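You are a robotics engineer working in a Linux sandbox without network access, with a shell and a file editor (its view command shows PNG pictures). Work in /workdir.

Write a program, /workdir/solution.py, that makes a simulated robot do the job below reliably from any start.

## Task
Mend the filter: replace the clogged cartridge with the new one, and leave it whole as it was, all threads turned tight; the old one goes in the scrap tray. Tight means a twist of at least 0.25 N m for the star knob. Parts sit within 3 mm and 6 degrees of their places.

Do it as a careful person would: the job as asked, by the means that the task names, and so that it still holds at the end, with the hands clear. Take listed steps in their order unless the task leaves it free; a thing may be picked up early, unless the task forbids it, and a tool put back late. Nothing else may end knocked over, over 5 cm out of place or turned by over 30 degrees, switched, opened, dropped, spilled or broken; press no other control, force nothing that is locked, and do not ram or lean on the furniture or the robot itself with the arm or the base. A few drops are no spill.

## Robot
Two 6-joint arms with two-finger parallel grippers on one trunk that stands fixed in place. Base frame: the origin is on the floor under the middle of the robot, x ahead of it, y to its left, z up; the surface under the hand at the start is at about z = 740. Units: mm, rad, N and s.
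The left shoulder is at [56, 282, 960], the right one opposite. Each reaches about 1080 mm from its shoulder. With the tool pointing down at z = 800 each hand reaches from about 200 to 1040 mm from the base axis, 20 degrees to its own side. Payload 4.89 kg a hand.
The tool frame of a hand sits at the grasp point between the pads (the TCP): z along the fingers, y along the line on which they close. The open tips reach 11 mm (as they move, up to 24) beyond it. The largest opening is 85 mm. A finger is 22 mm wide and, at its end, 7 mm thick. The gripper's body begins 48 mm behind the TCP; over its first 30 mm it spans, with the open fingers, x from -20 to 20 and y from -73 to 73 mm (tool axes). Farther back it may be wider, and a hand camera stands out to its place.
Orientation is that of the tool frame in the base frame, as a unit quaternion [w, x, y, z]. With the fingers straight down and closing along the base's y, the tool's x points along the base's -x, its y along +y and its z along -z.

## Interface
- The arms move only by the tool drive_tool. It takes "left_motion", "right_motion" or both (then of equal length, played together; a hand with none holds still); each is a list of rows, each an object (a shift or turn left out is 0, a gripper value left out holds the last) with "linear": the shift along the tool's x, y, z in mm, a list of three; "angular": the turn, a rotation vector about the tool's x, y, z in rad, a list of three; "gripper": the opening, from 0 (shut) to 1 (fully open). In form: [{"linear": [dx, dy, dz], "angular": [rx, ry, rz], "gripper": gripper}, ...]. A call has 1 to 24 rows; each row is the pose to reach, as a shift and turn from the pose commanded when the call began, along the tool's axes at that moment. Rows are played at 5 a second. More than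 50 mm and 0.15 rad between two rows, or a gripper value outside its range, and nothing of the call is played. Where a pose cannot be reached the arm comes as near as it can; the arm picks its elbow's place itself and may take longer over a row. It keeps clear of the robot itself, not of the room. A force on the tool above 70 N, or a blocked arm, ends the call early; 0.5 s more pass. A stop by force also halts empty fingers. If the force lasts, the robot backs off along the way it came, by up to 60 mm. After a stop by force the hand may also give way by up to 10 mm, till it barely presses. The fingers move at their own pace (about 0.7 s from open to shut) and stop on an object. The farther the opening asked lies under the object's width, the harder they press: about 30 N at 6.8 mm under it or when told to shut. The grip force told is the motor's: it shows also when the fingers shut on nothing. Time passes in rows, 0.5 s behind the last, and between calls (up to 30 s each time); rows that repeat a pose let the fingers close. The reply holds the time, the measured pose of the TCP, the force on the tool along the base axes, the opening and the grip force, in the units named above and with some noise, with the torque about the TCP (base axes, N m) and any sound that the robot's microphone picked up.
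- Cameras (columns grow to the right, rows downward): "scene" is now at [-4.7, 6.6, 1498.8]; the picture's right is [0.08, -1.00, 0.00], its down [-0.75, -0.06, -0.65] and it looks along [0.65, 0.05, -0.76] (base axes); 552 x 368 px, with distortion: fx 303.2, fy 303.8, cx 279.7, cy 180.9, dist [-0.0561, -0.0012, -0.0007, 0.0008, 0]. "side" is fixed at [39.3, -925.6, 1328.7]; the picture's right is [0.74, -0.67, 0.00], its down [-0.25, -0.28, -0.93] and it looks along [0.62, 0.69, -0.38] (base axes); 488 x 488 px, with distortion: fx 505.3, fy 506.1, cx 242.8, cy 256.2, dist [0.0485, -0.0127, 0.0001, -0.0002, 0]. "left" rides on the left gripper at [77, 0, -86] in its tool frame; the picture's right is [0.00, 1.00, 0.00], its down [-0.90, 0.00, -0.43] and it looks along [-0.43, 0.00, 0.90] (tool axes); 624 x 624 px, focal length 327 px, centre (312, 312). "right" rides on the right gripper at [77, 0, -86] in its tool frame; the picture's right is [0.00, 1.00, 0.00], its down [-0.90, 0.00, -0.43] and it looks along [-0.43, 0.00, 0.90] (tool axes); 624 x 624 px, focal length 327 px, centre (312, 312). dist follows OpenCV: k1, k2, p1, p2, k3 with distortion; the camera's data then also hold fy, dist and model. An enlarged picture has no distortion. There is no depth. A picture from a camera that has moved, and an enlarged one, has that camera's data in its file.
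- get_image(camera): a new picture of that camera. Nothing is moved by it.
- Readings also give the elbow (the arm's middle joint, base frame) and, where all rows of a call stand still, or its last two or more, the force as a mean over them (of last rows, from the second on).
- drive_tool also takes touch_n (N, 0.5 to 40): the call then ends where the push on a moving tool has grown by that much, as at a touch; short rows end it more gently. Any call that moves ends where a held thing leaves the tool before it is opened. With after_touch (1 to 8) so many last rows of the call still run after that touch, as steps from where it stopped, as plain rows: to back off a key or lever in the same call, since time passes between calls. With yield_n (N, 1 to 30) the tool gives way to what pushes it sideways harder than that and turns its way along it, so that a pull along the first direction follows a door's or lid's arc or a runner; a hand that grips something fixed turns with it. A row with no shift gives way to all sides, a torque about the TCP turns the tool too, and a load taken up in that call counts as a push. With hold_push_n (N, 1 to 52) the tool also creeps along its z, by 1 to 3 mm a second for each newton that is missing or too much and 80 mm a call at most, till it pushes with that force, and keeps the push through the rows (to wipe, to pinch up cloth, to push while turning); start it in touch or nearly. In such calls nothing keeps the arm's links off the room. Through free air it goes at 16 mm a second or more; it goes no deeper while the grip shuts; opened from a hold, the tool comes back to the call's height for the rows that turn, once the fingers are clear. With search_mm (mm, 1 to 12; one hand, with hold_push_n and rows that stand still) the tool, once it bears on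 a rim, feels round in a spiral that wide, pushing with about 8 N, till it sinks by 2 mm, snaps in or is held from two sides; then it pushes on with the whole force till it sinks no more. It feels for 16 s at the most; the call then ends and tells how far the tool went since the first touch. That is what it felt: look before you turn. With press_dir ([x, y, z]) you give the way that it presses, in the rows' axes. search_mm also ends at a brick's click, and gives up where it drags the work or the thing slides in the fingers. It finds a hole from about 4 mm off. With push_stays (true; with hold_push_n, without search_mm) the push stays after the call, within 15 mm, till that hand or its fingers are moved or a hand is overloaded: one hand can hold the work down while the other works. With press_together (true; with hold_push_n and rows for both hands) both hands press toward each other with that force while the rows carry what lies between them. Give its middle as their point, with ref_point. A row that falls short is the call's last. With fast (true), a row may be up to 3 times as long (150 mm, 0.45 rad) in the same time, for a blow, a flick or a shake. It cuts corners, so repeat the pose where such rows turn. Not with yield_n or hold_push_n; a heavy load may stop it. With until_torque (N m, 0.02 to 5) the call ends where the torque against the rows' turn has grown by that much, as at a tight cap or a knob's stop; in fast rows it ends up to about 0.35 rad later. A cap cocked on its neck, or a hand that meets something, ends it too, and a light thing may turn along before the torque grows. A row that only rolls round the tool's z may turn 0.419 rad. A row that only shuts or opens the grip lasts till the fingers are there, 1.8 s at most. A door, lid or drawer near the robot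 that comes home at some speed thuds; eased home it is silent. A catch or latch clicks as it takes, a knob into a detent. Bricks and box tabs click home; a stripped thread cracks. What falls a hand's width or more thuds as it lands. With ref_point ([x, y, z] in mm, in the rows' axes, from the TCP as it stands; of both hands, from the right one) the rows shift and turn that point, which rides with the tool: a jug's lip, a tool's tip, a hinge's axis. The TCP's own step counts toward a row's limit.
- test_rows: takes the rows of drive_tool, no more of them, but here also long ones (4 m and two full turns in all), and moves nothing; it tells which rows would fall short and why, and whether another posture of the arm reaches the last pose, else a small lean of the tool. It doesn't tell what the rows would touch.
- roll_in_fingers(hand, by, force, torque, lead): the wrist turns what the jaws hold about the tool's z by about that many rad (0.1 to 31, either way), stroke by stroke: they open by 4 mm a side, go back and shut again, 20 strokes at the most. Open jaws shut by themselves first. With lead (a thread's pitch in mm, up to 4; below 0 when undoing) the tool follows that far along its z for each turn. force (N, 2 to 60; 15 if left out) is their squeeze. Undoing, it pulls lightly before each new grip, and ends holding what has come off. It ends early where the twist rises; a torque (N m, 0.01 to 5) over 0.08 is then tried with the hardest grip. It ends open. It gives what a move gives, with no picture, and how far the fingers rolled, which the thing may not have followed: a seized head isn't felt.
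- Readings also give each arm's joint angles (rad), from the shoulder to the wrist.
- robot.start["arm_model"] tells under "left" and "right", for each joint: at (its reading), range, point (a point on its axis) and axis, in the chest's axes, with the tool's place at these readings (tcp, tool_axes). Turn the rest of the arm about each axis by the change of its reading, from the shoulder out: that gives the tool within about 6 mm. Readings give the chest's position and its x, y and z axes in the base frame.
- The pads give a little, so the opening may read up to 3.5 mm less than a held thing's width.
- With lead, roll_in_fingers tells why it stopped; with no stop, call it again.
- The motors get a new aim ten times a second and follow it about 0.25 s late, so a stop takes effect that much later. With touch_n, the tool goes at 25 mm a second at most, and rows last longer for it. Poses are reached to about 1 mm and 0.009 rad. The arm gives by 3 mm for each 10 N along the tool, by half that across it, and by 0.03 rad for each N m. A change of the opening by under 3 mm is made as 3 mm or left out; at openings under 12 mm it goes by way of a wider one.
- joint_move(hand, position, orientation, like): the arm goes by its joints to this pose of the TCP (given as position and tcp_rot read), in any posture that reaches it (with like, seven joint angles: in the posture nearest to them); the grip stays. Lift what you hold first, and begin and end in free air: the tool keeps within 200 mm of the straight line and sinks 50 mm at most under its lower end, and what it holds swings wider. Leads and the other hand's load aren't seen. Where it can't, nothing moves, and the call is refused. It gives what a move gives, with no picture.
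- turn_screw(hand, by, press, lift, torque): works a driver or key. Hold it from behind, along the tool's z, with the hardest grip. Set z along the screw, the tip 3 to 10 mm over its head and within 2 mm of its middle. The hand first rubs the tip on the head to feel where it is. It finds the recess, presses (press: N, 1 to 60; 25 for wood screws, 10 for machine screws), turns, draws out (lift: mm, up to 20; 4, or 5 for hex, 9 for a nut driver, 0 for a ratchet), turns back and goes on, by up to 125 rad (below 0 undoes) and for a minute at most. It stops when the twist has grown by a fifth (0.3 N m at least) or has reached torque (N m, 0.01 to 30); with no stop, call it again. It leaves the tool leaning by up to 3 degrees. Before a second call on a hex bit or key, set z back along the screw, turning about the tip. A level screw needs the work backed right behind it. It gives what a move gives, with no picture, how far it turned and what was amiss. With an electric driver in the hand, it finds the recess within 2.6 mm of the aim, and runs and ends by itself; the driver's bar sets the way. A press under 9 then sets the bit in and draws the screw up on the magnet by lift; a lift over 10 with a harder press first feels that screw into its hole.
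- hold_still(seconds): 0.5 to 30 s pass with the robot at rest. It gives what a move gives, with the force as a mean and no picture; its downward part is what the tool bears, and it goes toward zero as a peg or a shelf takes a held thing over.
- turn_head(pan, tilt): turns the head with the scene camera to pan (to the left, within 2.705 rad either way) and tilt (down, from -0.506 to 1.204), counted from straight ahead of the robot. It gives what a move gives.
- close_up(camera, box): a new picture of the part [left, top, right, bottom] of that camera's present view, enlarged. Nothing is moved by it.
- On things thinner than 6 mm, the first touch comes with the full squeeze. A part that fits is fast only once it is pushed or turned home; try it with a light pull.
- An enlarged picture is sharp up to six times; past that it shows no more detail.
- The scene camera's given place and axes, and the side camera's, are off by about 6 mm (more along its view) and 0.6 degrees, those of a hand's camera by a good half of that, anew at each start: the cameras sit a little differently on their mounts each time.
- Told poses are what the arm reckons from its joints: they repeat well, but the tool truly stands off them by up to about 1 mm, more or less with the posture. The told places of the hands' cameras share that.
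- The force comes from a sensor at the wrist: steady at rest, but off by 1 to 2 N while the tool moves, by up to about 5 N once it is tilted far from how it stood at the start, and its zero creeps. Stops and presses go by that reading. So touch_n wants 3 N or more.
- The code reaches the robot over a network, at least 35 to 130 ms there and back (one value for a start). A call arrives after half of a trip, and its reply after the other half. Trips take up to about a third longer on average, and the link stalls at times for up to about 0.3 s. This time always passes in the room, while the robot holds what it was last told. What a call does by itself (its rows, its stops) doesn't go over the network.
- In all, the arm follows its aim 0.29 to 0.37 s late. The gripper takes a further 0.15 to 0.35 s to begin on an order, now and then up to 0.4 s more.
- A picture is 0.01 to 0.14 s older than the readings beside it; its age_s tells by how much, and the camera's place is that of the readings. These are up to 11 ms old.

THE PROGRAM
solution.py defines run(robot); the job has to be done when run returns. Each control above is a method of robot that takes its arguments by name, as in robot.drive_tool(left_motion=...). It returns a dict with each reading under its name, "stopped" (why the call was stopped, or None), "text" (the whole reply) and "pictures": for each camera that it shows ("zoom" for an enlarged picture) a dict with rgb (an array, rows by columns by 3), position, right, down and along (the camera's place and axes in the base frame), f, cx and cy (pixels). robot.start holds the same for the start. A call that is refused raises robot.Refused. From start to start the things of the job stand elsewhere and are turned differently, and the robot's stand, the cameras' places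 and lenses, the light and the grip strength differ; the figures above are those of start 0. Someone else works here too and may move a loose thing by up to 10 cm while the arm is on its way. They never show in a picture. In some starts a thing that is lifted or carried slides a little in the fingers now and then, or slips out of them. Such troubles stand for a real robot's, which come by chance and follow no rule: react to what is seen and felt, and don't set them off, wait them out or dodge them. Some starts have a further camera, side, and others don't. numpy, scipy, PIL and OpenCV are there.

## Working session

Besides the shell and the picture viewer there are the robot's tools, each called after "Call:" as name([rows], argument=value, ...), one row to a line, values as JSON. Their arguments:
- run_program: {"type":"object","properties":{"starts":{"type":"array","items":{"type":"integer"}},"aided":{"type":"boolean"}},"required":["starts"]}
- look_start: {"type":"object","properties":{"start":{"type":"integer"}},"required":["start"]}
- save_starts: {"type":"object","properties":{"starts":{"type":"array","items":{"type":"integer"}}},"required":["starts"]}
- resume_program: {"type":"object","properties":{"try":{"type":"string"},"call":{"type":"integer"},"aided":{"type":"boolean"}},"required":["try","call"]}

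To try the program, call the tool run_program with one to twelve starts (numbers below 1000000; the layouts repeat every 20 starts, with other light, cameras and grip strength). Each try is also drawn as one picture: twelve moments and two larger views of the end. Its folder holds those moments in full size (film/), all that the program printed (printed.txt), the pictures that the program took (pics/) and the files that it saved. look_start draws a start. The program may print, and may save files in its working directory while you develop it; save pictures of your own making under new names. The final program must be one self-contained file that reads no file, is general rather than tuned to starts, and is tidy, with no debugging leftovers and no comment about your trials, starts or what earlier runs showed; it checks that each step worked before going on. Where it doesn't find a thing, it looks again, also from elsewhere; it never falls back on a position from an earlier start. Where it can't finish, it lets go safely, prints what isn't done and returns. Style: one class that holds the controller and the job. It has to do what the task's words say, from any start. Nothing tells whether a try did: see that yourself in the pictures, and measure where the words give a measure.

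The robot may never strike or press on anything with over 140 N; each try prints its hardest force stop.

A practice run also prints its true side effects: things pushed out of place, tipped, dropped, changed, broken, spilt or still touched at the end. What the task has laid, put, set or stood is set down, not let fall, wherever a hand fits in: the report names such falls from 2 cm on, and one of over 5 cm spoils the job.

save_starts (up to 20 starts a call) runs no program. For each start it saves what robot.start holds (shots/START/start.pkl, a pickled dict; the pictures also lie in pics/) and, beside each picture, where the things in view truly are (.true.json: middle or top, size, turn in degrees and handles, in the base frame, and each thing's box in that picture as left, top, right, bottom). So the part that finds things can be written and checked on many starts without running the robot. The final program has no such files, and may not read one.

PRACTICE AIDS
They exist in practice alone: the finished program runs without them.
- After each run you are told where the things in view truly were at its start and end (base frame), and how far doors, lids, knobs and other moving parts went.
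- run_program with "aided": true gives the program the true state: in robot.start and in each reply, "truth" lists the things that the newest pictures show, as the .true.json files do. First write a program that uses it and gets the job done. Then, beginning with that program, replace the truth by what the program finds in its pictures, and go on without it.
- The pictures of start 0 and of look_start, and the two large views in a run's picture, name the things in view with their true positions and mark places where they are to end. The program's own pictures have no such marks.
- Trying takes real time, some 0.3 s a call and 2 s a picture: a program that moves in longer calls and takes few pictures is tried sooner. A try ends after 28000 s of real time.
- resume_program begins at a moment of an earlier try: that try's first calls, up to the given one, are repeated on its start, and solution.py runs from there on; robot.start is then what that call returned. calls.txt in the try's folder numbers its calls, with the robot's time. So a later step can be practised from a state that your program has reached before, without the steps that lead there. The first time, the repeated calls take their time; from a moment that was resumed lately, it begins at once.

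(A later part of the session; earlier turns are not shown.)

```bash
cd /workdir/dev && sed -n 860,1300p main.py
```

```text
        """Yields the ways to take a part across its axis, each with the tilt at which it would end, and a cost."""
        aslant = np.sin(lean(part.pose)) > 0.1
        ends = [part, posed(part, flipped(part, part.pose))] if aslant and part.two_way else [part]
        levels = np.arange(part.grip, part.band[0], -20) if aslant else [part.grip]
        for hand, way_up, level in product(SIDES, ends, levels):
            point, axis = carry(way_up.pose, UP * level), way_up.pose[:3, 2]
            bearing = self.arm(hand, np.append(point, (0, 0))).bearing
            yaws = bearing + np.linspace(-2.6, 2.6, 21)
            if aslant:
                yaws = bearing + wrap(np.arctan2(axis[1], axis[0]) + np.array([0, np.pi]) - bearing)
            for yaw, tilt in product(yaws, TILTS):
                axes = orient(yaw, tilt)
                stance = np.append(point - 8 * axes[:, 2], (yaw, tilt))
                cost = (tilt ** 2 + 0.3 * (tilt < 0) + 0.15 * abs(yaw - bearing) + 0.4 * (hand != self.hand)
                        + max(0.0, self.arm(hand, stance + RAISE * 100).stretch - 740) / 100 + (part.grip - level) / 50)
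                upright = upright_tilt(frame(axes=axes.T) @ way_up.pose)
                for end in resting_tilts(part, upright) if lean(part.pose) > 0.1 else [tilt]:
                    yield Record(hand=hand, part=way_up, stance=stance, end=end, stands=abs(end - upright) < 0.1,
                                 cost=cost + end ** 2 + 6 * abs(end - upright))

    def seat_grip(self, grip, opening, prisms):
        """Draws a grip back until the hand is clear both here and when setting down; None if too little is held."""
        hand, part, stance, tilt = grip.hand, grip.part, grip.stance.copy(), grip.end
        own, inverse = np.array(discs(part)), np.linalg.inv
        lift = self.table + ROD_TIP + 20 - part.pose[2, 3] if self.on_rod(part) else 45.0
        if not self.arm(hand, stance + RAISE * lift).reaches:
            return None
        later = np.array([0, 0, 0, stance[3], tilt])
        for _ in range(1 + (tilt != stance[4])):
            bench = lowest(part.shape, tool_pose(later) @ inverse(tool_pose(stance)) @ part.pose)
            under = bench + 1.8 - hand_points(later, part.width)[:, 2].min()
            stance[:3] += max(under, 0) * orient(*stance[3:]) @ orient(*later[3:]).T @ UP
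            stance[2] += max(0, self.rise(stance, part.width, 3.0, 1.8, prisms, hand),
                             self.rise(stance, opening, 3.0, 1.8, np.vstack([prisms, own]), hand))
        levels = np.arange(*part.band, 0.5) + 0.25
        x, _, z = carry(inverse(tool_pose(stance)) @ part.pose, np.outer(levels, UP)).T
        tip = finger_reach(part.width)
        contact = 0.5 * np.sum((abs(x) < 11) & (z < tip) & (z > tip - 38))
        return stance if contact >= min(0.5 * (part.band[1] - part.band[0]), 18) else None

    def placing(self, hand, part, grasp, where, tilt, yaw, slack=0):
        """The stance that rests a part, held like this and at this tilt, at its goal; None if there is none."""
        prisms = self.obstacles(0.0, part)
        if where == 'rod':
            spots, lift = [self.seat(part)], ROD_TIP + 20 - part.seat
        elif where == 'tray':
            spots, lift = [self.tray.pose[:3, 3] + UP * TRAY_FLOOR], 50.0
        else:
            spots, lift = self.free_spots(part, prisms), 45.0
        roomy = self.obstacles(8.0, part)
        for room, spot in product((roomy, prisms), spots):
            bearing = self.arm(hand, np.append(spot, (0, 0))).bearing
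            wish = bearing + 1.8 if where == 'rod' and part is self.knob else (yaw + bearing) / 2
            for option in sorted(bearing + np.linspace(-2.4, 2.4, 13), key=lambda option: abs(option - wish)):
                hang = frame(axes=orient(option, tilt)) @ grasp
                low = np.append(carry(hang, part.shape.middle)[:2], lowest(part.shape, hang))
                stance = np.append(spot - low, (option, tilt))
                if self.clears(hand, stance + RAISE * slack, min(part.width + 16, 85), room, lift):
                    if room is prisms or lean(hang) < 1.2 or self.can_stand(posed(part, frame(spot - low) @ hang), room):
                        return stance
        return None

    def can_stand(self, part, prisms):
        """Whether a part that lies like this can be stood up with one grip."""
        return any(grip.stands and self.seat_grip(grip, min(part.width + 16, 85), prisms) is not None
                   for grip in self.grips(part))

    def space(self, points, prisms):
        """Level distance of points from the prisms and from all that is not bare mat."""
        return np.minimum(gaps(points, prisms).min(1), on_map(self.margin, points))

    def free_spots(self, part, prisms):
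        """Places on the mat with room all round, those close in front of the filter first."""
        cells, centre = CELLS[::4, ::4].reshape(-1, 2), self.base()[:2, 3]
        space = np.minimum(self.space(cells, np.vstack([prisms, *self.spoiled_spots])), on_map(self.margin, cells) - 40)
        merit = (1000 - np.linalg.norm(cells - centre, axis=1) - 0.6 * np.maximum(cells[:, 0] - centre[0] + 120, 0)
                 - 4 * np.maximum(part.shape.radius + 85 - space, 0)) * (space > part.shape.radius + 25)
        return [np.append(cells[index], self.table) for index in peaks(merit, cells, 6, 70.0)]

    # Seeing

    def view(self, camera, picture):
        axes = Rotation.from_matrix(np.column_stack([picture[key] for key in ('right', 'down', 'along')])).as_matrix()
        told, rgb = frame(picture['position'], axes), np.asarray(picture['rgb'])
        return Record(camera=camera, told=told, pose=told @ self.mount[camera], focal=picture['f'],
                      centre=np.array([picture['cx'], picture['cy']]), log=np.log(rgb.astype(np.float32) + 15),
                      tone=tones(rgb) - self.tint[camera], blurred={})

    def picture(self, camera, box=None):
        box = [0, 0, *self.first[camera]['rgb'].shape[1::-1]] if box is None else box
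        return self.view(camera, self.call('close_up', camera=camera, box=[int(edge) for edge in box])['pictures']['zoom'])

    def close_up(self, point, radius):
        """The working hand's picture of a ball about a point."""
        first = self.first[self.hand]
        x, y, z = carry(np.linalg.inv(self.tool() @ self.lens[self.hand] @ self.mount[self.hand]), point)
        size, scale = min(first['rgb'].shape[:2]), first['f'] / max(z, 40.0)
        half = int(np.clip(1.15 * radius * scale, size / 12, size / 2))
        u, v = np.clip([first['cx'] + x * scale, first['cy'] + y * scale], half, size - half).astype(int)
        return self.picture(self.hand, [u - half, v - half, u + half, v + half])

    def look(self, part):
        """Checks from where the hand is that a thing is about where it should be, and measures it anew."""
        view = self.close_up(middle(part), part.shape.size + 10)
        pose = best_fit(part, [part.pose], [view], (3, 3, 1.5, 0.01, 0.01, 0.3))
        if pose is not None:
            part.pose = self.settled(part, pose, carry(pose, part.shape.middle) - view.pose[:3, 3])
        return pose is not None

    def settled(self, part, pose, ray):
        """Squares up a measured pose that is all but upright, and slides it along a ray onto what it all but rests on."""
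        if part.two_way and pose[2, 2] < 0:
            pose = flipped(part, pose)
        centre = carry(pose, part.shape.middle)
        if lean(pose) < 0.1:
            pose = frame(centre - part.shape.middle, turn(UP * heading(pose)))
        support = self.table
        if apart(centre, self.base()[:3, 3]) < 8:
            support += part.seat
        elif part is not self.tray and self.in_tray(centre):
            support += TRAY_FLOOR
        over = lowest(part.shape, pose) - support
        return frame(-over * ray / ray[2]) @ pose if -8 < over < 3.5 else pose

    def visit(self, point, offset, options, count):
        """Stands the hand with a point at an offset in the tool frame, or farther off, for up to so many (yaw, tilt)."""
        self.open_to(85)
        bearing = self.arm(self.hand, np.append(point, (0, 0))).bearing
        for yaw, tilt in options:
            stances = (np.append(point - orient(bearing + yaw, tilt) @ (offset + UP * back), (bearing + yaw, tilt))
                       for back in range(0, 200, 20))
            free = next((stance for stance in stances if self.rise(stance, 85, 20.0, 20.0) <= 0), None)
            if count and free is not None and self.arm(self.hand, free).reaches:
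                try:
                    self.travel(free)
                except RuntimeError:
                    continue
                count -= 1
                yield

    def overview(self, spot):
        """A wide picture from high over a spot, which also adds to the map of the bench."""
        options = [(0, 0.0), (0, 0.2), (0, 0.4), (0, 0.6), (0, 0.8), (0, -0.4)]
        for _ in self.visit(np.append(spot[:2], self.table), (20, 0, 360), options, 1):
            views = [self.picture(self.hand)]
            self.overviews.extend(views)
            self.chart(views)
            return views
        return []

    def chart(self, views=()):
        """Maps the bare mat. Behind the bench's front edge, all that is neither mat nor known counts as tall."""
        points = np.insert(CELLS, 2, self.table, -1)
        for view in views:
            self.safe |= sample(cv2.medianBlur(coloured(view, ['mat']), 5), project(view, points)) > 0.9
        for prism in self.obstacles():
            self.safe |= gaps(CELLS, prism[None])[..., 0] < 6
        other = cv2.morphologyEx(np.uint8(~self.safe), cv2.MORPH_OPEN, np.ones((9, 9), np.uint8))
        tall = other & np.maximum.accumulate(1 - other, 0)
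        self.room = CELL * cv2.distanceTransform(1 - tall, cv2.DIST_L2, 5)
        self.margin = CELL * cv2.distanceTransform(1 - other, cv2.DIST_L2, 5)

    def blobs(self, part, view, height):
        """Rows of (x, y, z, score) where a picture shows a patch of a thing's colour and size that isn't yet known."""
        unknown = np.ones(view.log.shape[:2], np.float32)
        known = [carry(other.pose, other.shape.rings) for other in [*self.parts, self.tray] if other.pose is not None]
        if self.bases:
            known.append(carry(self.base(), solid(BASE, [(slab(12, 64), 37)]).rings))
        if view.camera in SIDES:
            known += [carry(view.told @ np.linalg.inv(self.lens[view.camera]), block) for block in hand_blocks(85)[:7]]
        for points in known:
            blot(unknown, project(view, points), 3)
        mask, around = coloured(view, part.colours) * unknown, np.maximum(coloured(view, ['mat']), 0.8 * (1 - unknown))
        middles = np.insert(CELLS, 2, self.table + height + part.shape.middle[2], -1)
        spots = middles[sample(cv2.blur(mask, (7, 7)), project(view, middles)) > 0.2][:30000]
        if not len(spots):
            return np.zeros((0, 4))
        ways, size = circle(spots - view.pose[:3, 3]), part.shape.size
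        scores = cover(view, mask, 0.48 * size * ways, spots) * cover(view, around, (1.1 * size + 6) * ways, spots)
        return np.column_stack([spots, scores])

    def leads(self, part, height=0.0):
        """Yields spots that are worth a close look for a thing, the likeliest first, from ever more places."""
        def likeliest(views, hunches, count):
            signs = np.vstack([self.blobs(part, view, height) for view in views]
                              + [np.append(spot, 0.7) for spot in hunches] + [np.zeros(4)])
            return signs[peaks(signs[:, 3] - 0.2, signs[:, :2], count, 70.0), :3]

        if part.last_seen is None:
            yield from likeliest(self.overviews, [], 1)
        else:
            self.use_for(part.last_seen)
            yield from likeliest(self.overview(part.last_seen), [part.last_seen], 2)
        self.park()
        self.call('turn_head', pan=0.0, tilt=0.8)
        holders = [pose[:3, 3] for pose in (*self.bases.values(), self.tray.pose) if pose is not None]
        yield from likeliest([self.picture('scene')], [] if part.last_seen is None else holders, 3)
        sweep = []
        for y, x in product((-450, -150, 150, 450), (450, 750)):
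            self.use('left' if y > 0 else 'right')
            sweep += self.overview((x, y))
        yield from likeliest(sweep, [], 6)

    def find(self, part):
        """Searches for a thing whose place isn't known; a second round looks from other sides."""
        self.lose(part)
        for swing in (0.0, 0.5):
            for spot in self.leads(part):
                part.pose = self.identify(part, self.views_of(spot, swing), spot)
                if part.pose is not None:
                    return self.chart()
        raise LookupError(f'the {part.name} cannot be found')

    def views_of(self, spot, swing=0.0):
        """Pictures of what lies round a spot, from up to three sides."""
        self.use_for(spot)
        point = np.append(spot[:2], self.table + 50)
        options = [(0, 0.5), (1.3, 0.4), (-1.3, 0.4), (0.7, 0.55), (-0.7, 0.55), (0, 0.0), (0.4, 0.8), (-0.4, 0.8)]
        options = [(yaw + swing, tilt - swing / 3) for yaw, tilt in options]
        return [self.close_up(point, 140) for _ in self.visit(point, (40, 0, 200), options, 3)]

    def identify(self, part, views, spot):
        """The pose of a thing that lies near a spot any way up, on the bench or on something; None if it isn't there."""
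        if len(views) < 2:
            return None
        spread = (8, 8, 0.5, 0.01, 0.01, 0.3) if part is self.tray else (6, 6, 6, 0.3, 0.3, 0.3)
        reach = max(4.0, 0.15 * part.shape.size)
        pose = best_fit(part, self.guesses(part, views, spot), views, spread, reach, floor=self.table - 6)
        if pose is None or any(np.linalg.norm(carry(pose, part.shape.middle) - middle(other)) < 9 for other in self.parts
                               if other.pose is not None and other is not self.bowl and part is not self.bowl):
            return None
        return self.settled(part, pose, UP)

    def guesses(self, part, views, spot):
        """For each of many ways up, the pose near a spot at which a thing best fits the colours and edges seen."""
        shape, masks = part.shape, [coloured(view, part.colours) for view in views]
        step, core = max(2.5, shape.size / 10), min(shape.radius, 0.8 * shape.size)
        across, heights = np.arange(-100, 100, step), np.arange(4, ROD_TIP + 20, step)
        turns = [turn(UP * yaw) for yaw in np.arange(0, np.pi, 0.25)]
        if part is self.tray:
            heights = [shape.middle[2]]
        else:
            slopes = (0.5, 1.0, np.pi / 2) if part.two_way else (0.5, 1.0, np.pi / 2, 2.1, 2.6)
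            turns = [np.eye(3), turn([np.pi, 0, 0])]
            turns += [turn(UP * yaw) @ turn([0, slope, 0]) for slope in slopes for yaw in ANGLES[::12]]
        grid = np.stack(np.meshgrid(spot[0] + across, spot[1] + across, self.table + np.array(heights), indexing='ij'), -1)
        contrast, edges = np.zeros(grid.shape[:-1]), []
        for view, mask in zip(views, masks):
            scale = view.focal / np.linalg.norm(view.pose[:3, 3] - grid.mean((0, 1, 2)))
            near, far = (cv2.GaussianBlur(mask, (0, 0), width * core * scale) for width in (0.5, 1.5))
            contrast += sample(near - 0.7 * far, project(view, grid))
            edges.append(edge_map(view, 0.3 * step * scale))
        middles, prisms = grid.reshape(-1, 3)[np.argsort(-contrast.ravel())[:20000]], self.obstacles()
        inside = (gaps(middles, prisms) < 0) & (middles[:, 2:] < prisms[:, 6]) & (prisms[:, 6] != self.table + ROD_TIP)
        middles, poses = middles[~inside.any(1) | (part is self.tray)][:1000], []
        for axes in turns:
            hang = frame(-axes @ shape.middle, axes)
            over = middles[:, 2] + lowest(shape, hang) - self.table
            scores = 0.2 * (abs(over) < step) - 2.0 * (over < -1.5 * step)
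            for view, mask, edge in zip(views, masks, edges):
                eye = view.pose[:3, 3] - middles[0]
                rim, ways = carry(hang, outline(shape, carry(np.linalg.inv(hang), eye))[0][::2]), circle(eye)
                halo = rim[(rim @ ways.T).argmax(0)] + 2 * ways
                scores += (cover(view, mask, skin(shape, -2.0) @ axes.T, middles) - cover(view, mask, halo, middles)
                           + 2 * cover(view, edge, rim, middles))
            poses.append(frame(middles[scores.argmax()]) @ hang)
        if part is not self.tray and apart(spot, self.seat(part)) < 100:
            poses.append(frame(self.seat(part)))
        return poses

    def locate_filter(self):
        """The rough pose of the filter, which is told by its blue bowl."""
        bowl = self.bowl
        for spot in self.leads(bowl, bowl.seat):
            self.overview(spot)
            views = self.views_of(spot)
            if len(views) < 2:
                continue
            middles = np.insert(CELLS[np.linalg.norm(CELLS - spot[:2], axis=-1) < 100], 2, spot[2], -1)
            scores = sum(cover(view, coloured(view, bowl.colours), skin(bowl.shape, -2.0), middles) for view in views)
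            foot = np.append(middles[scores.argmax(), :2], TABLE)
            pose = max((fit(whole_filter(None), frame(foot, turn(UP * yaw)), views, (8, 8, 4, 0.002, 0.002, 0.2), 10.0)
                        for yaw in ANGLES[:96:8]), key=lambda result: result[1])[0]
            pose, edges, _ = fit_filter(frame(np.append(pose[:2, 3], TABLE), turn(UP * heading(pose))), views)
            if edges > 0.35:
                return frame(np.append(pose[:2, 3], TABLE), turn(UP * heading(pose)))
        raise RuntimeError('the filter cannot be found')

    def measure_filter(self, rough):
        """Fits the whole filter, and with it the place of this hand's camera, in close views from several sides."""
        self.stand_filter(rough)
        above = [(0, 0.0), (1.5, 0.0), (-1.5, 0.0), (0.9, 0.3), (-0.9, 0.3), (0, 0.3), (0.5, 0.6), (-0.5, 0.6)]
        aside = [(0.5, 0.6), (-0.5, 0.6), (0, 0.6), (0, 0.8)]
        try:
            views = self.overview(rough[:2, 3])
            views += [self.close_up(carry(rough, UP * 92), 105)
                      for offset, options, count in (((0, 0, 45), above, 3), ((-35, 0, 60), aside, 2))
                      for _ in self.visit(carry(rough, UP * 184), offset, options, count)]
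        finally:
            del self.bases[self.hand]
        pose, edges, mount = fit_filter(rough, views) if len(views) > 3 else (None, 0, None)
        if edges < 0.42:
            raise RuntimeError('the filter cannot be made out')
        self.mount[self.hand] = self.mount[self.hand] @ mount
        self.stand_filter(pose)

    def stand_filter(self, pose):
        self.bases[self.hand] = frame(pose[:3, 3], turn(UP * heading(pose)))
        self.table = pose[2, 3]
        for part in [*self.stack, self.old]:
            part.pose = frame(self.seat(part))
        self.chart()

    # Moving

    def call(self, control, **arguments):
        try:
            reply = getattr(self.robot, control)(**arguments)
        except self.robot.Refused as refusal:
            raise RuntimeError(f'{control} was refused: {refusal}') from refusal
        self.readings.update(reply)
        return reply

    def reading(self, name, hand=None):
        return self.readings[f'{hand or self.hand}_{name}']

    def tool(self, hand=None):
        w, *vector = self.reading('tcp_rot', hand)
        return frame(self.reading('position', hand), Rotation.from_quat([*vector, w]).as_matrix())

    def stance(self):
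        """The stance last commanded; the joints tell which way round the wrist is wound."""
        aim, joints = self.aim[self.hand], self.reading('joint angles')
        wound = SIDES[self.hand] * (joints[6] - joints[0])
        return np.append(aim[:3, 3], (wound + wrap(heading(aim) - wound), tilt_of(aim)))

    def use(self, hand):
        """Makes this the working hand, with the other one out of its way."""
        self.hand = 'left' if hand == 'right' else 'right'
        self.park()
        self.hand = hand
        if hand in self.bases:
            self.table = self.bases[hand][2, 3]

    def use_for(self, spot):
        """Changes hands if a spot lies far off for the working one."""
        if apart(spot, self.shoulder[self.hand]) > 860 or SIDES[self.hand] * spot[1] < -0.45 * spot[0]:
            self.use(min(SIDES, key=lambda hand: apart(spot, self.shoulder[hand])))

    def park(self):
        side = SIDES[self.hand]
        rest = np.array([420, side * 620, 1150, side * 0.4, 0.0])
        if np.linalg.norm(rest[:3] - self.stance()[:3]) > 20:
            self.travel(rest)

    def open_to(self, width):
        width = min(width, 85.0)
        if abs(self.reading('gripper_width') - width) > 2:
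            self.call('drive_tool', **{f'{self.hand}_motion': [{'gripper': width / 85}]})

    def drive(self, rows, **options):
        motion = [{'linear': row[:3].tolist(), 'angular': row[3:].tolist()} for row in rows]
        return self.call('drive_tool', **{f'{self.hand}_motion': motion}, **options)['stopped']

    def check_hold(self, stop=None):
        part = self.held
        if part and (self.reading('gripper_width') < part.width - 5.5 or 'left the tool' in (stop or '')):
            part.pose, part.fell, self.held = self.tool() @ self.grasp, True, None
            self.lose(part)
            self.open_to(part.width + 16)
            self.call('hold_still', seconds=2)
            self.clear()
            raise RuntimeError(f'the {part.name} slipped out of the jaws')

    def follow(self, stances, **options):
        """Drives the working hand through stances; returns why it stopped early, or None."""
        for first in range(0, len(stances), 22):
            poses = [tool_pose(np.asarray(stance, float)) for stance in stances[first:first + 22]]
            stop = self.drive([difference(self.aim[self.hand], pose) for pose in poses], **options)
            error, creeps = difference(poses[-1], self.tool()), 'hold_push_n' in options
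            off, force = np.linalg.norm(error[:3]), np.linalg.norm(self.reading('contact_force'))
            if not (stop or creeps) and off > 2.5 and force > 9:
                self.drive([error])
                stop = 'the hand is held up'
            elif not (stop or creeps) and (off > 6 or np.linalg.norm(error[3:]) > 0.06):
                stop = 'the arm fell short'
                self.balked[self.hand].append(stances[-1])
            trust = 1.0 if stop or creeps else 0.0 if options else 0.3
            self.aim[self.hand] = poses[-1] @ frame(trust * error[:3], turn(trust * error[3:]))
            self.check_hold(stop)
            if stop:
                return stop
        return None

    def shift(self, by, step=25.0, **options):
        start, count = self.stance(), int(np.linalg.norm(by) / step) + 1
        return self.follow(np.linspace(start, start + np.append(by, (0, 0)), count + 1)[1:], **options)

    def move(self, by, step=25.0):
        stop = self.shift(by, step)
        if stop:
            raise RuntimeError(stop)

    def clear(self, floor=0.0):
        """Lifts the hand straight up from whatever stands around it, and over a height above the bench."""
        needed = self.rise(self.stance(), self.reading('gripper_width'), 20.0, 25.0, floor=floor)
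        if needed > 1:
            self.move(UP * needed)

    def travel(self, goal):
        """Goes to a stance over all that stands, or may have been put, in between; comes down by touch."""
        start, opening = self.stance(), self.reading('gripper_width')
        count = int(max(apart(start, goal) / 25, np.linalg.norm((goal - start)[3:]) / 0.1)) + 1
        path = np.linspace(start, goal, count + 1)
        floor = LOOSE if count > 1 else 0.0
        heights = np.array([stance[2] + max(0.0, self.rise(stance, opening, 20.0, 14.0, floor=floor)) for stance in path])
        for _ in range(count ** 2):
            heights[1:-1] = np.maximum(heights[1:-1], (heights[:-2] + heights[2:]) / 2)
        path[:, 2] = heights
        stop = self.follow([stance for a, b in zip([start, *path], path) if np.linalg.norm(b - a) > 1e-3
                            for stance in np.linspace(a, b, int(np.linalg.norm((b - a)[:3]) / 36) + 2)[1:]])
        if not stop and heights[-1] > goal[2] + 1:
            stop = self.shift(UP * (goal[2] - heights[-1]), 10.0, touch_n=8)
        if stop:
            raise RuntimeError(stop)


def run(robot):
    FilterMender(robot).mend()
```

```bash
cd /workdir/dev && cat debug.py x_drop.py build.sh lg.sh && ./lg.sh 0 70 260
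```

```text
# ---- development wrapper ----
import sys, time, traceback
np.set_printoptions(precision=2, suppress=True, linewidth=220)
LOG = open('log.txt', 'w')
def log(*a): print(*a, file=LOG, flush=True)
_fit, _best = fit, best_fit
FITS = []
def fit(*a, **k):
    r = _fit(*a, **k); FITS.append(r); return r
def best_fit(part, poses, views, *a, **k):
    del FITS[:]; t = time.process_time(); r = _best(part, poses, views, *a, **k)
    b = max(FITS, key=lambda f: f[1]) if r is None else [f for f in FITS if f[0] is r][0]
    fill = np.mean([cover(v, coloured(v, part.colours), skin(part.shape, -2.0) @ b[0][:3, :3].T, carry(b[0], [part.shape.middle])) for v in views])
    c = carry(b[0], part.shape.middle); T = ME.truth.get(part.name)
    log('    fit', part.name, len(views), 'OK' if r is not None else 'NONE', 'edges %.2f fill %.2f' % (b[1], fill), c, 'lean %.3f' % lean(b[0]),
        *(['err', c - T['centre'], 'tilt', T['tilt']] if T else []), 'n', ME.n, 'cpu %.1f' % (time.process_time() - t))
    return r
class Dev(FilterMender):
    truth = {}; n = 0
    def __init__(s, robot):
        global ME; ME = s
        s.truth = {t['name']: t for t in robot.start.get('truth') or []}
        super().__init__(robot)
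    def call(s, control, **k):
        rep = super().call(control, **k); s.n += 1
        for t in rep.get('truth') or []: s.truth[t['name']] = t
        extra = rep['text'].split('head pan')[1][24:].replace('\n', ';')[:200] if 'head pan' in rep['text'] else ''
        if rep.get('stopped') or control == 'roll_in_fingers' or 'sound' in extra or 'short' in extra or 'reach' in extra or 'search_mm' in k:
            if 'changed by as much' in extra: extra = 'touch ' + extra.split('(')[0][-7:]
            log('    call', s.n, control, {a: b for a, b in k.items() if 'motion' not in a and a != 'press_dir'}, 't', rep.get('t'), np.array(s.reading('position')), 'F', s.reading('contact_force'), 'w', s.reading('gripper_width'), extra)
        return rep
    def follow(s, stances, **k):
        a = s.stance(); r = super().follow(stances, **k)
        if r in ('the arm fell short', 'the hand is held up'):
            log('   SHORT', r, s.hand, a, '->', np.array(stances[-1]), 'at', s.stance(), 'joints', s.reading('joint angles'), 'top', max(x[2] for x in stances), [l for l in s.readings['text'].split('\n') if 'as far as' in l])
        return r
    def locate_filter(s):
        r = super().locate_filter(); log('  rough', r[:2, 3], heading(r), 'edges %.2f' % FITS[-1][1], 'n', s.n); return r
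    def measure_filter(s, r):
        super().measure_filter(r); T = s.truth.get('filter bowl'); pose = s.bases[s.hand]
        log('  filter', s.hand, pose[:3, 3], 'yaw %.3f' % heading(pose), 'err', pose[:2, 3] - T['centre'][:2] if T else '', 'edges %.2f' % FITS[-1][1], 'mount', difference(np.eye(4), s.mount[s.hand]) * [1, 1, 1, 1e3, 1e3, 1e3], 'n', s.n)
def _wrap(name, show=False):
    def f(s, *a, **k):
        d = [getattr(x, 'name', x) for x in a]
        if not show: log(' ' * (name != 'bring') + name, *d, 't', s.readings['t'], 'n', s.n, s.hand)
        t = time.process_time()
        try: r = getattr(FilterMender, name)(s, *a, **k)
        except RuntimeError as e:
            if not getattr(e, 'told', 0): log('  FAIL', name, e, 'n', s.n); e.told = 1
            raise
        if show: log('  ' + name, *d, '->', *(vars(r).values() if r else [None]), 'cpu %.1f' % (time.process_time() - t))
        return r
    setattr(Dev, name, f)
for _n in ('bring', 'find', 'views_of', 'recover', 'set_down', 'put_on_rod', 'feel_for_hole', 'work_free', 'take_stock'): _wrap(_n)
for _n in ('plan',): _wrap(_n, True)
def run(robot):
    m = Dev(robot)
    try: experiment(m)
    except Exception as e:
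        log(traceback.format_exc()); print('EXC', repr(e)[:200])
    log('END t', m.readings['t'], 'calls', m.n, 'cpu %.0f' % time.process_time())
    cv2.imwrite('map.png', np.uint8(np.clip(m.room * 3 + 60 * (m.room > 0), 0, 255))[::-1, ::-1])
def experiment(m): m.mend()
def experiment(m):
    rng = np.random.default_rng(int(abs(m.robot.start['left_position'][0] * 10 + m.robot.start['right_position'][1] * 70)) + 2)
    todo = list(rng.choice([p.name for p in (m.knob, m.knob, m.bowl, m.sleeve, m.sleeve, m.old, m.new, m.magnet, m.collar)], 3, replace=False)); log('DROPS', todo)
    orig = m.travel
    def travel(goal):
        if m.held and m.held.name in todo:
            name = m.held.name; flat = m.held in (m.magnet, m.collar) if False else name in ('swarf magnet', 'sealing collar')
            for _ in range(30):
                s = m.stance(); mid = s + rng.uniform(0.1, 0.9) * (goal - s); mid[2] = 760
                mid[3] += rng.uniform(-1.5, 1.5); mid[:2] += rng.uniform(-40, 40, 2)
                mid[4] = rng.uniform(-0.3, 0.3) if flat else rng.choice([-1.1, -0.9, 0.8]) if abs(s[4]) < 0.2 else -0.9
                mid[2] += m.rise(mid, 85, 12., 8.) + rng.uniform(0, 100 if flat else 30)
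                if m.arm(m.hand, mid).reaches and mid[2] < (1000 if flat else 860):
                    todo.remove(name); orig(mid); log('  DROP', name, m.stance())
                    m.open_to(85); m.check_hold('left the tool')
        return orig(goal)
    m.travel = travel
    m.mend()
#!/bin/bash
cd /workdir/dev
if [ "$1" = final ]; then cp main.py ../solution.py; else cat main.py debug.py $1 > ../solution.py; fi
python3 -m py_compile ../solution.py && rm -rf ../__pycache__
#!/bin/bash
# lg.sh start [lines]
d=$(ls -d /workdir/runs/*_start$1 | tail -1); sed 's/np.float64//g; s/array//g; s/  */ /g' $d/log.txt | cut -c1-${3:-190} | head -${2:-150}
DROPS [np.str_('new cartridge'), np.str_('swarf magnet'), np.str_('spacer sleeve')]
 views_of [668. -64. 837.] t 6.6 n 3 right
 rough [691.06 -50.37] -0.00891057235629421 edges 0.63 n 10
 filter right [690.72 -50.18 740.26] yaw 0.004 err [ 0.72 -0.18] edges 0.63 mount [ 0.72 1.07 -2.27 -3.21 1.97 -5.87] n 23
 filter left [691.27 -50.1 741.79] yaw 0.004 err [ 1.27 -0.1 ] edges 0.62 mount [-2.16 4.51 5.74 0.59 4. -9.57] n 39
 find scrap tray t 82.5 n 39 left
 views_of [708. 220. 756.79] 0.0 t 82.5 n 39 left
 fit scrap tray 3 OK edges 0.71 fill 0.93 [721.37 230.39 756.25] lean 0.008 err [1.37 0.39 1.25] tilt 0 n 46 cpu 0.9
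 find new cartridge t 97.4 n 46 left
 views_of [ 504. -196. 770.79] 0.0 t 97.4 n 46 left
 fit new cartridge 3 OK edges 0.71 fill 0.98 [ 510.89 -193.58 769.84] lean 3.140 err [1.89 0.42 0.84] tilt 0 n 52 cpu 3.3
bring star knob bench t 110.2 n 52 left
 plan star knob bench -> left [691.27 -50.1 929.79 -0.47 0. ] 56.8 bench cpu 0.1
 fit star knob 1 OK edges 0.87 fill 0.95 [691.23 -49.72 913.41] lean 0.011 err [1.23 0.28 2.41] tilt 0 n 55 cpu 0.1
 call 58 roll_in_fingers {'hand': 'left', 'force': 20, 'by': -31, 'lead': -1.25} t 194.0 [689.7 -50. 934. ] F [-0.1, 0.8, 0.0] w 56.3 ingers rolled: -15.184;strokes: 6
 call 59 roll_in_fingers {'hand': 'left', 'force': 20, 'by': -31, 'lead': -1.25} t 259.3 [690.1 -50.5 937.6] F [-0.2, 0.4, -0.9] w 55.7 ingers rolled: -12.566;strokes: 5
 call 60 roll_in_fingers {'hand': 'left', 'force': 20, 'by': -31, 'lead': -1.25} t 322.3 [690.2 -50.3 945.4] F [-0.3, -0.3, -1.3] w 37.7 ingers rolled: -12.566;strokes: 5;stopped: it has come off its thread and is still held
 set_down star knob bench t 323.2 n 61 left
 fit star knob 1 OK edges 0.81 fill 0.93 [691.69 -50.64 949.03] lean 0.013 err [ 1.69 -0.64 3.03] tilt 1 n 63 cpu 0.1
 call 66 drive_tool {'touch_n': 4} t 335.6 [532. -55.1 774.9] F [0.0, 0.4, 1.0] w 37.7 touch row 10 
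 fit star knob 1 OK edges 0.86 fill 0.93 [533.22 -54.92 755.55] lean 0.012 err [1.22 0.08 2.55] tilt 0 n 69 cpu 0.1
bring sealing collar bench t 338.2 n 69 left
 plan sealing collar bench -> left [691.27 -50.1 917.22 -0.47 0. ] 42.0 bench cpu 0.1
 fit sealing collar 1 OK edges 0.67 fill 0.95 [691.15 -49.83 897.05] lean 0.003 err [1.15 0.17 3.05] tilt 0 n 72 cpu 0.0
 set_down sealing collar bench t 350.0 n 76 left
 fit sealing collar 1 OK edges 0.85 fill 1.00 [691.86 -49.05 942.99] lean 0.006 err [ 0.86 -0.05 2.99] tilt 0 n 78 cpu 0.1
 call 81 drive_tool {'touch_n': 4} t 360.8 [564.1 70.8 766.4] F [-1.2, 0.0, 1.2] w 26.1 touch row 10 
 fit sealing collar 1 OK edges 0.84 fill 1.00 [564.31 71.78 746.86] lean 0.007 err [1.31 0.78 2.86] tilt 0 n 84 cpu 0.0
bring filter bowl bench t 363.2 n 84 left
 plan filter bowl bench -> left [691.27 -50.1 871.79 -0.47 0. ] 84.0 bench cpu 0.1
 fit filter bowl 1 OK edges 0.57 fill 0.97 [690.98 -49.83 839.78] lean 0.012 err [0.98 0.17 2.78] tilt 0 n 87 cpu 0.0
 set_down filter bowl bench t 376.5 n 91 left
 fit filter bowl 1 OK edges 0.68 fill 0.98 [691.12 -48.55 989.49] lean 0.003 err [1.12 0.45 3.49] tilt 0 n 93 cpu 0.1
 call 96 drive_tool {'touch_n': 4} t 388.0 [549.3 199.3 828.1] F [-0.9, 0.1, -1.4] w 59.7 touch row 9 
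 fit filter bowl 1 OK edges 0.68 fill 1.00 [548.56 200.34 795.81] lean 0.002 err [1.56 0.34 2.81] tilt 0 n 99 cpu 0.0
bring spacer sleeve bench t 390.6 n 99 left
 plan spacer sleeve bench -> left [691.27 -50.1 881.47 -0.47 0. ] 38.0 bench cpu 0.1
 fit spacer sleeve 1 OK edges 0.64 fill 1.00 [690.79 -49.96 867.33] lean 0.001 err [0.79 0.04 4.33] tilt 0 n 102 cpu 0.0
 set_down spacer sleeve bench t 404.3 n 106 left
 fit spacer sleeve 1 OK edges 0.78 fill 0.92 [690.52 -48.54 948.44] lean 0.012 err [0.52 0.46 3.44] tilt 0 n 108 cpu 0.1
 DROP spacer sleeve [637.65 -79.25 853.55 0.42 0.8 ]
 FAIL set_down the spacer sleeve slipped out of the jaws n 114
 recover t 417.6 n 114 left
bring spacer sleeve bench t 417.6 n 114 left
 take_stock t 417.6 n 114 left
 fit scrap tray 1 OK edges 0.79 fill 0.86 [721.08 230.27 756.79] lean 0.008 err [1.08 0.27 1.79] tilt 0 n 117 cpu 0.0
 fit star knob 1 OK edges 0.83 fill 0.93 [532.75 -54.3 755.39] lean 0.009 err [0.75 0.7 2.39] tilt 0 n 120 cpu 0.1
 fit sealing collar 1 OK edges 0.84 fill 0.99 [563.97 71.68 747.02] lean 0.007 err [0.97 0.68 3.02] tilt 0 n 123 cpu 0.1
 fit filter bowl 1 OK edges 0.66 fill 1.00 [548.43 200.35 795.72] lean 0.002 err [1.43 0.35 2.72] tilt 0 n 125 cpu 0.0
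 fit new cartridge 1 OK edges 0.78 fill 0.94 [ 510.23 -193.4 771.43] lean 0.001 err [1.23 0.6 2.43] tilt 0 n 127 cpu 0.0
 find spacer sleeve t 438.3 n 127 left
 views_of [ 616. -116. 751.29] 0.0 t 440.8 n 129 left
 fit spacer sleeve 3 OK edges 0.66 fill 0.97 [ 616.48 -111.86 750.4 ] lean 0.010 err [1.48 0.14 1.4 ] tilt 180 n 136 cpu 3.2
bring swarf magnet bench t 453.4 n 136 left
 plan swarf magnet bench -> left [691.27 -50.1 868.05 -0.47 0. ] 54.0 bench cpu 0.1
 fit swarf magnet 1 OK edges 0.66 fill 0.92 [691.38 -49.3 851.16] lean 0.002 err [1.38 0.7 3.16] tilt 0 n 139 cpu 0.1
 set_down swarf magnet bench t 471.8 n 143 left
 fit swarf magnet 1 OK edges 0.83 fill 1.00 [691.58 -48.55 944.88] lean 0.004 err [0.58 0.45 2.88] tilt 0 n 145 cpu 0.1
 DROP swarf magnet [592.91 17.11 808.07 -0.89 -0.2 ]
 FAIL set_down the swarf magnet slipped out of the jaws n 150
 recover t 484.2 n 150 left
bring swarf magnet bench t 484.2 n 150 left
 take_stock t 484.2 n 150 left
 fit scrap tray 1 OK edges 0.79 fill 0.86 [721.28 230.24 756.93] lean 0.008 err [1.28 0.24 1.93] tilt 0 n 153 cpu 0.0
 fit star knob 1 OK edges 0.83 fill 0.94 [532.88 -54.48 755.34] lean 0.008 err [0.88 0.52 2.34] tilt 0 n 156 cpu 0.1
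 fit sealing collar 1 OK edges 0.84 fill 1.00 [564.03 71.9 746.86] lean 0.008 err [1.03 0.9 2.86] tilt 0 n 159 cpu 0.1
 fit filter bowl 1 OK edges 0.67 fill 1.00 [548.54 200.65 795.45] lean 0.002 err [1.54 0.65 2.45] tilt 0 n 161 cpu 0.1
 fit spacer sleeve 1 OK edges 0.84 fill 0.93 [ 615.46 -110.89 752.99] lean 0.001 err [0.46 1.11 3.99] tilt 180 n 164 cpu 0.1
 fit new cartridge 1 OK edges 0.77 fill 0.95 [ 510.31 -193.31 771.62] lean 0.001 err [1.31 0.69 2.62] tilt 0 n 166 cpu 0.1
 find swarf magnet t 507.5 n 166 left
```

```bash
cd /workdir/dev && ./lg.sh 0 200 330 | tail -n +71
```

```text
 views_of [588. 16. 747.79] 0.0 t 510.1 n 168 left
 fit swarf magnet 3 OK edges 0.68 fill 1.00 [593.89 17.29 746.58] lean 0.017 err [0.89 0.29 0.58] tilt 0 n 175 cpu 3.4
bring clogged cartridge tray t 522.8 n 175 left
 plan clogged cartridge tray -> left [688.16 -48.53 836.99 -0.47 0.45] 62.0 tray cpu 0.2
 fit clogged cartridge 1 OK edges 0.72 fill 0.95 [690.69 -49.22 815.44] lean 0.005 err [0.69 0.78 2.44] tilt 0 n 178 cpu 0.1
 set_down clogged cartridge tray t 541.2 n 182 left
 fit clogged cartridge 1 OK edges 0.77 fill 0.95 [691.39 -48.7 967.13] lean 0.007 err [0.39 0.3 2.13] tilt 0 n 184 cpu 0.1
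 call 187 drive_tool {'touch_n': 4} t 553.0 [719.1 230.2 797.3] F [-0.2, 0.3, 0.2] w 46.1 touch row 11 
 fit clogged cartridge 1 OK edges 0.80 fill 0.97 [721.29 229.89 775.66] lean 0.004 err [0.29 0.89 2.66] tilt 0 n 190 cpu 0.1
 fit scrap tray 1 OK edges 0.66 fill 0.73 [721.38 230.37 756.55] lean 0.007 err [1.38 0.37 1.55] tilt 0 n 191 cpu 0.0
bring new cartridge rod t 555.9 n 191 left
 plan new cartridge rod -> left [ 508.16 -191.26 792.99 -0.76 0.45] 62.0 rod cpu 2.0
 fit new cartridge 1 OK edges 0.75 fill 0.96 [ 510.08 -193.07 771.51] lean 0.003 err [1.08 0.93 2.51] tilt 0 n 194 cpu 0.1
 put_on_rod new cartridge t 570.9 n 197 left
 DROP new cartridge [ 508.63 -169.54 815.37 0.48 -0.9 ]
 FAIL put_on_rod the new cartridge slipped out of the jaws n 204
 recover t 587.4 n 204 left
bring new cartridge rod t 587.4 n 204 left
 take_stock t 587.4 n 204 left
 fit scrap tray 1 OK edges 0.80 fill 0.81 [721.62 230.24 756.98] lean 0.007 err [1.62 0.24 1.98] tilt 0 n 207 cpu 0.0
 fit star knob 1 OK edges 0.82 fill 0.95 [532.75 -54.47 755.42] lean 0.004 err [0.75 0.53 2.42] tilt 0 n 210 cpu 0.1
 fit sealing collar 1 OK edges 0.85 fill 1.00 [564. 71.61 746.9 ] lean 0.007 err [1. 0.61 2.9 ] tilt 0 n 213 cpu 0.1
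 fit filter bowl 1 OK edges 0.67 fill 1.00 [548.27 200.49 795.59] lean 0.002 err [1.27 0.49 2.59] tilt 0 n 215 cpu 0.1
 fit spacer sleeve 1 OK edges 0.84 fill 0.94 [ 615.5 -110.94 753.01] lean 0.001 err [0.5 1.06 4.01] tilt 180 n 218 cpu 0.1
 fit swarf magnet 1 OK edges 0.80 fill 1.00 [593.03 17.85 749.25] lean 0.003 err [0.03 0.85 3.25] tilt 0 n 221 cpu 0.1
 fit clogged cartridge 1 OK edges 0.82 fill 0.97 [721.75 229.69 775.52] lean 0.003 err [0.75 0.69 2.52] tilt 0 n 223 cpu 0.1
 find new cartridge t 617.1 n 223 left
 views_of [ 508. -216. 770.79] 0.0 t 621.8 n 225 left
 fit new cartridge 3 OK edges 0.64 fill 0.87 [ 514.16 -218.93 763.74] lean 1.572 err [1.16 0.07 0.74] tilt 90 n 231 cpu 4.1
 plan new cartridge rod -> left [ 532.06 -211.15 771.45 -2.73 0.6 ] 62.0 bench cpu 0.1
 fit new cartridge 1 OK edges 0.75 fill 0.81 [ 515.22 -218.13 765.42] lean 1.570 err [2.22 0.87 2.42] tilt 90 n 235 cpu 0.1
 set_down new cartridge bench t 649.5 n 238 left
 fit new cartridge 1 OK edges 0.84 fill 0.97 [ 514.12 -218.68 885.08] lean 1.580 err [2.12 0.32 2.08] tilt 90 n 240 cpu 0.1
 SHORT the arm fell short left [ 532.02 -210.45 891.08 -2.73 0.6 ] -> [ 569.46 -213.48 910.5 0.47 -0.98] at [ 553.8 -211.4 930.3 -0.78 -0.36] joints [0.742, 1.227, 0.0, 0.113, 0.983, 1.581, -0.037] top 952.5685921212826 ['left hand out of reach, approached as far as the arm can: row 1 (row 1: joint 3 at its end (1 is at the shou
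 FAIL set_down the arm fell short n 242
 recover t 657.6 n 242 left
 set_down new cartridge bench t 657.6 n 242 left
 fit new cartridge 1 OK edges 0.84 fill 0.97 [ 559.85 -215.85 909.1 ] lean 0.622 err [ 1.85 -0.85 2.1 ] tilt 35 n 243 cpu 0.1
 SHORT the arm fell short left [ 553.8 -211.4 930.3 -0.78 -0.36] -> [ 568.98 -211.93 912.42 0.87 -0.98] at [ 552.8 -209.3 929.8 -0.73 -0.37] joints [0.737, 1.243, 0.0, 0.086, 0.956, 1.567, 0.003] top 929.8735348934335 ['left hand out of reach, approached as far as the arm can: row 1 (row 1: joint 3 at its end (1 is at the should
 FAIL set_down the arm fell short n 244
 set_down new cartridge bench t 658.8 n 244 left
 fit new cartridge 1 OK edges 0.84 fill 0.98 [ 558.67 -213.52 908.33] lean 0.610 err [ 1.67 -0.52 1.33] tilt 34 n 245 cpu 0.1
 SHORT the arm fell short left [ 552.8 -209.3 929.8 -0.73 -0.37] -> [ 504.89 -179.79 912.57 0.84 -0.98] at [ 548.7 -206.4 928. -0.64 -0.4 ] joints [0.728, 1.237, 0.0, 0.098, 0.939, 1.536, 0.08] top 928.7863652030346 ['left hand out of reach, approached as far as the arm can: row 2 (row 2: joint 3 at its end (1 is at the shoulder
 FAIL set_down the arm fell short n 246
 set_down new cartridge bench t 660.1 n 246 left
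 fit new cartridge 1 OK edges 0.84 fill 0.95 [ 554.38 -209.67 906.75] lean 0.583 err [ 2.38 -0.67 1.75] tilt 33 n 247 cpu 0.1
 SHORT the arm fell short left [ 548.7 -206.4 928. -0.64 -0.4 ] -> [ 600.78 -275.89 912.21 0.84 -0.98] at [ 548.9 -206.3 928.9 -0.62 -0.4 ] joints [0.726, 1.236, 0.0, 0.103, 0.941, 1.531, 0.094] top 981.2296509613132 ['left hand out of reach, approached as far as the arm can: row 1 (row 1: joint 3 at its end (1 is at the shoulde
 FAIL set_down the arm fell short n 248
 set_down new cartridge bench t 661.2 n 248 left
 fit new cartridge 1 OK edges 0.84 fill 0.96 [ 554.48 -209.59 907.44] lean 0.582 err [ 2.48 -0.59 1.44] tilt 33 n 249 cpu 0.1
 SHORT the arm fell short left [ 548.9 -206.3 928.9 -0.62 -0.4 ] -> [ 598.64 -274.14 912.37 1.24 -0.98] at [ 548. -205.9 928. -0.58 -0.41] joints [0.721, 1.269, 0.0, 0.035, 0.895, 1.511, 0.133] top 931.9058966728965 ['left hand out of reach, approached as far as the arm can: row 1 (row 1: joint 3 at its end (1 is at the shoulder
 FAIL set_down the arm fell short n 250
 recover t 662.3 n 250 left
 set_down new cartridge bench t 662.3 n 250 left
 fit new cartridge 1 OK edges 0.84 fill 0.95 [ 553.76 -208.63 906.64] lean 0.568 err [ 1.76 -0.63 1.64] tilt 32 n 251 cpu 0.1
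 SHORT the arm fell short left [ 548. -205.9 928. -0.58 -0.41] -> [ 596.5 -273.79 912.25 1.64 -0.98] at [ 548.5 -206.1 926.9 -0.53 -0.42] joints [0.714, 1.262, 0.0, 0.052, 0.902, 1.491, 0.168] top 927.3152237441759 ['left hand out of reach, approached as far as the arm can: row 1 (row 1: joint 3 at its end (1 is at the shoulder)
 FAIL set_down the arm fell short n 252
 set_down new cartridge bench t 663.5 n 252 left
 fit new cartridge 1 OK edges 0.84 fill 0.98 [ 554.02 -208.68 905.61] lean 0.560 err [ 2.02 -0.68 1.61] tilt 31 n 253 cpu 0.1
 call 256 drive_tool {'touch_n': 4} t 674.4 [455.9 36.5 790.9] F [-0.5, 0.7, 0.1] w 45.5 touch row 12 
END t 683.4 calls 260 cpu 42
```

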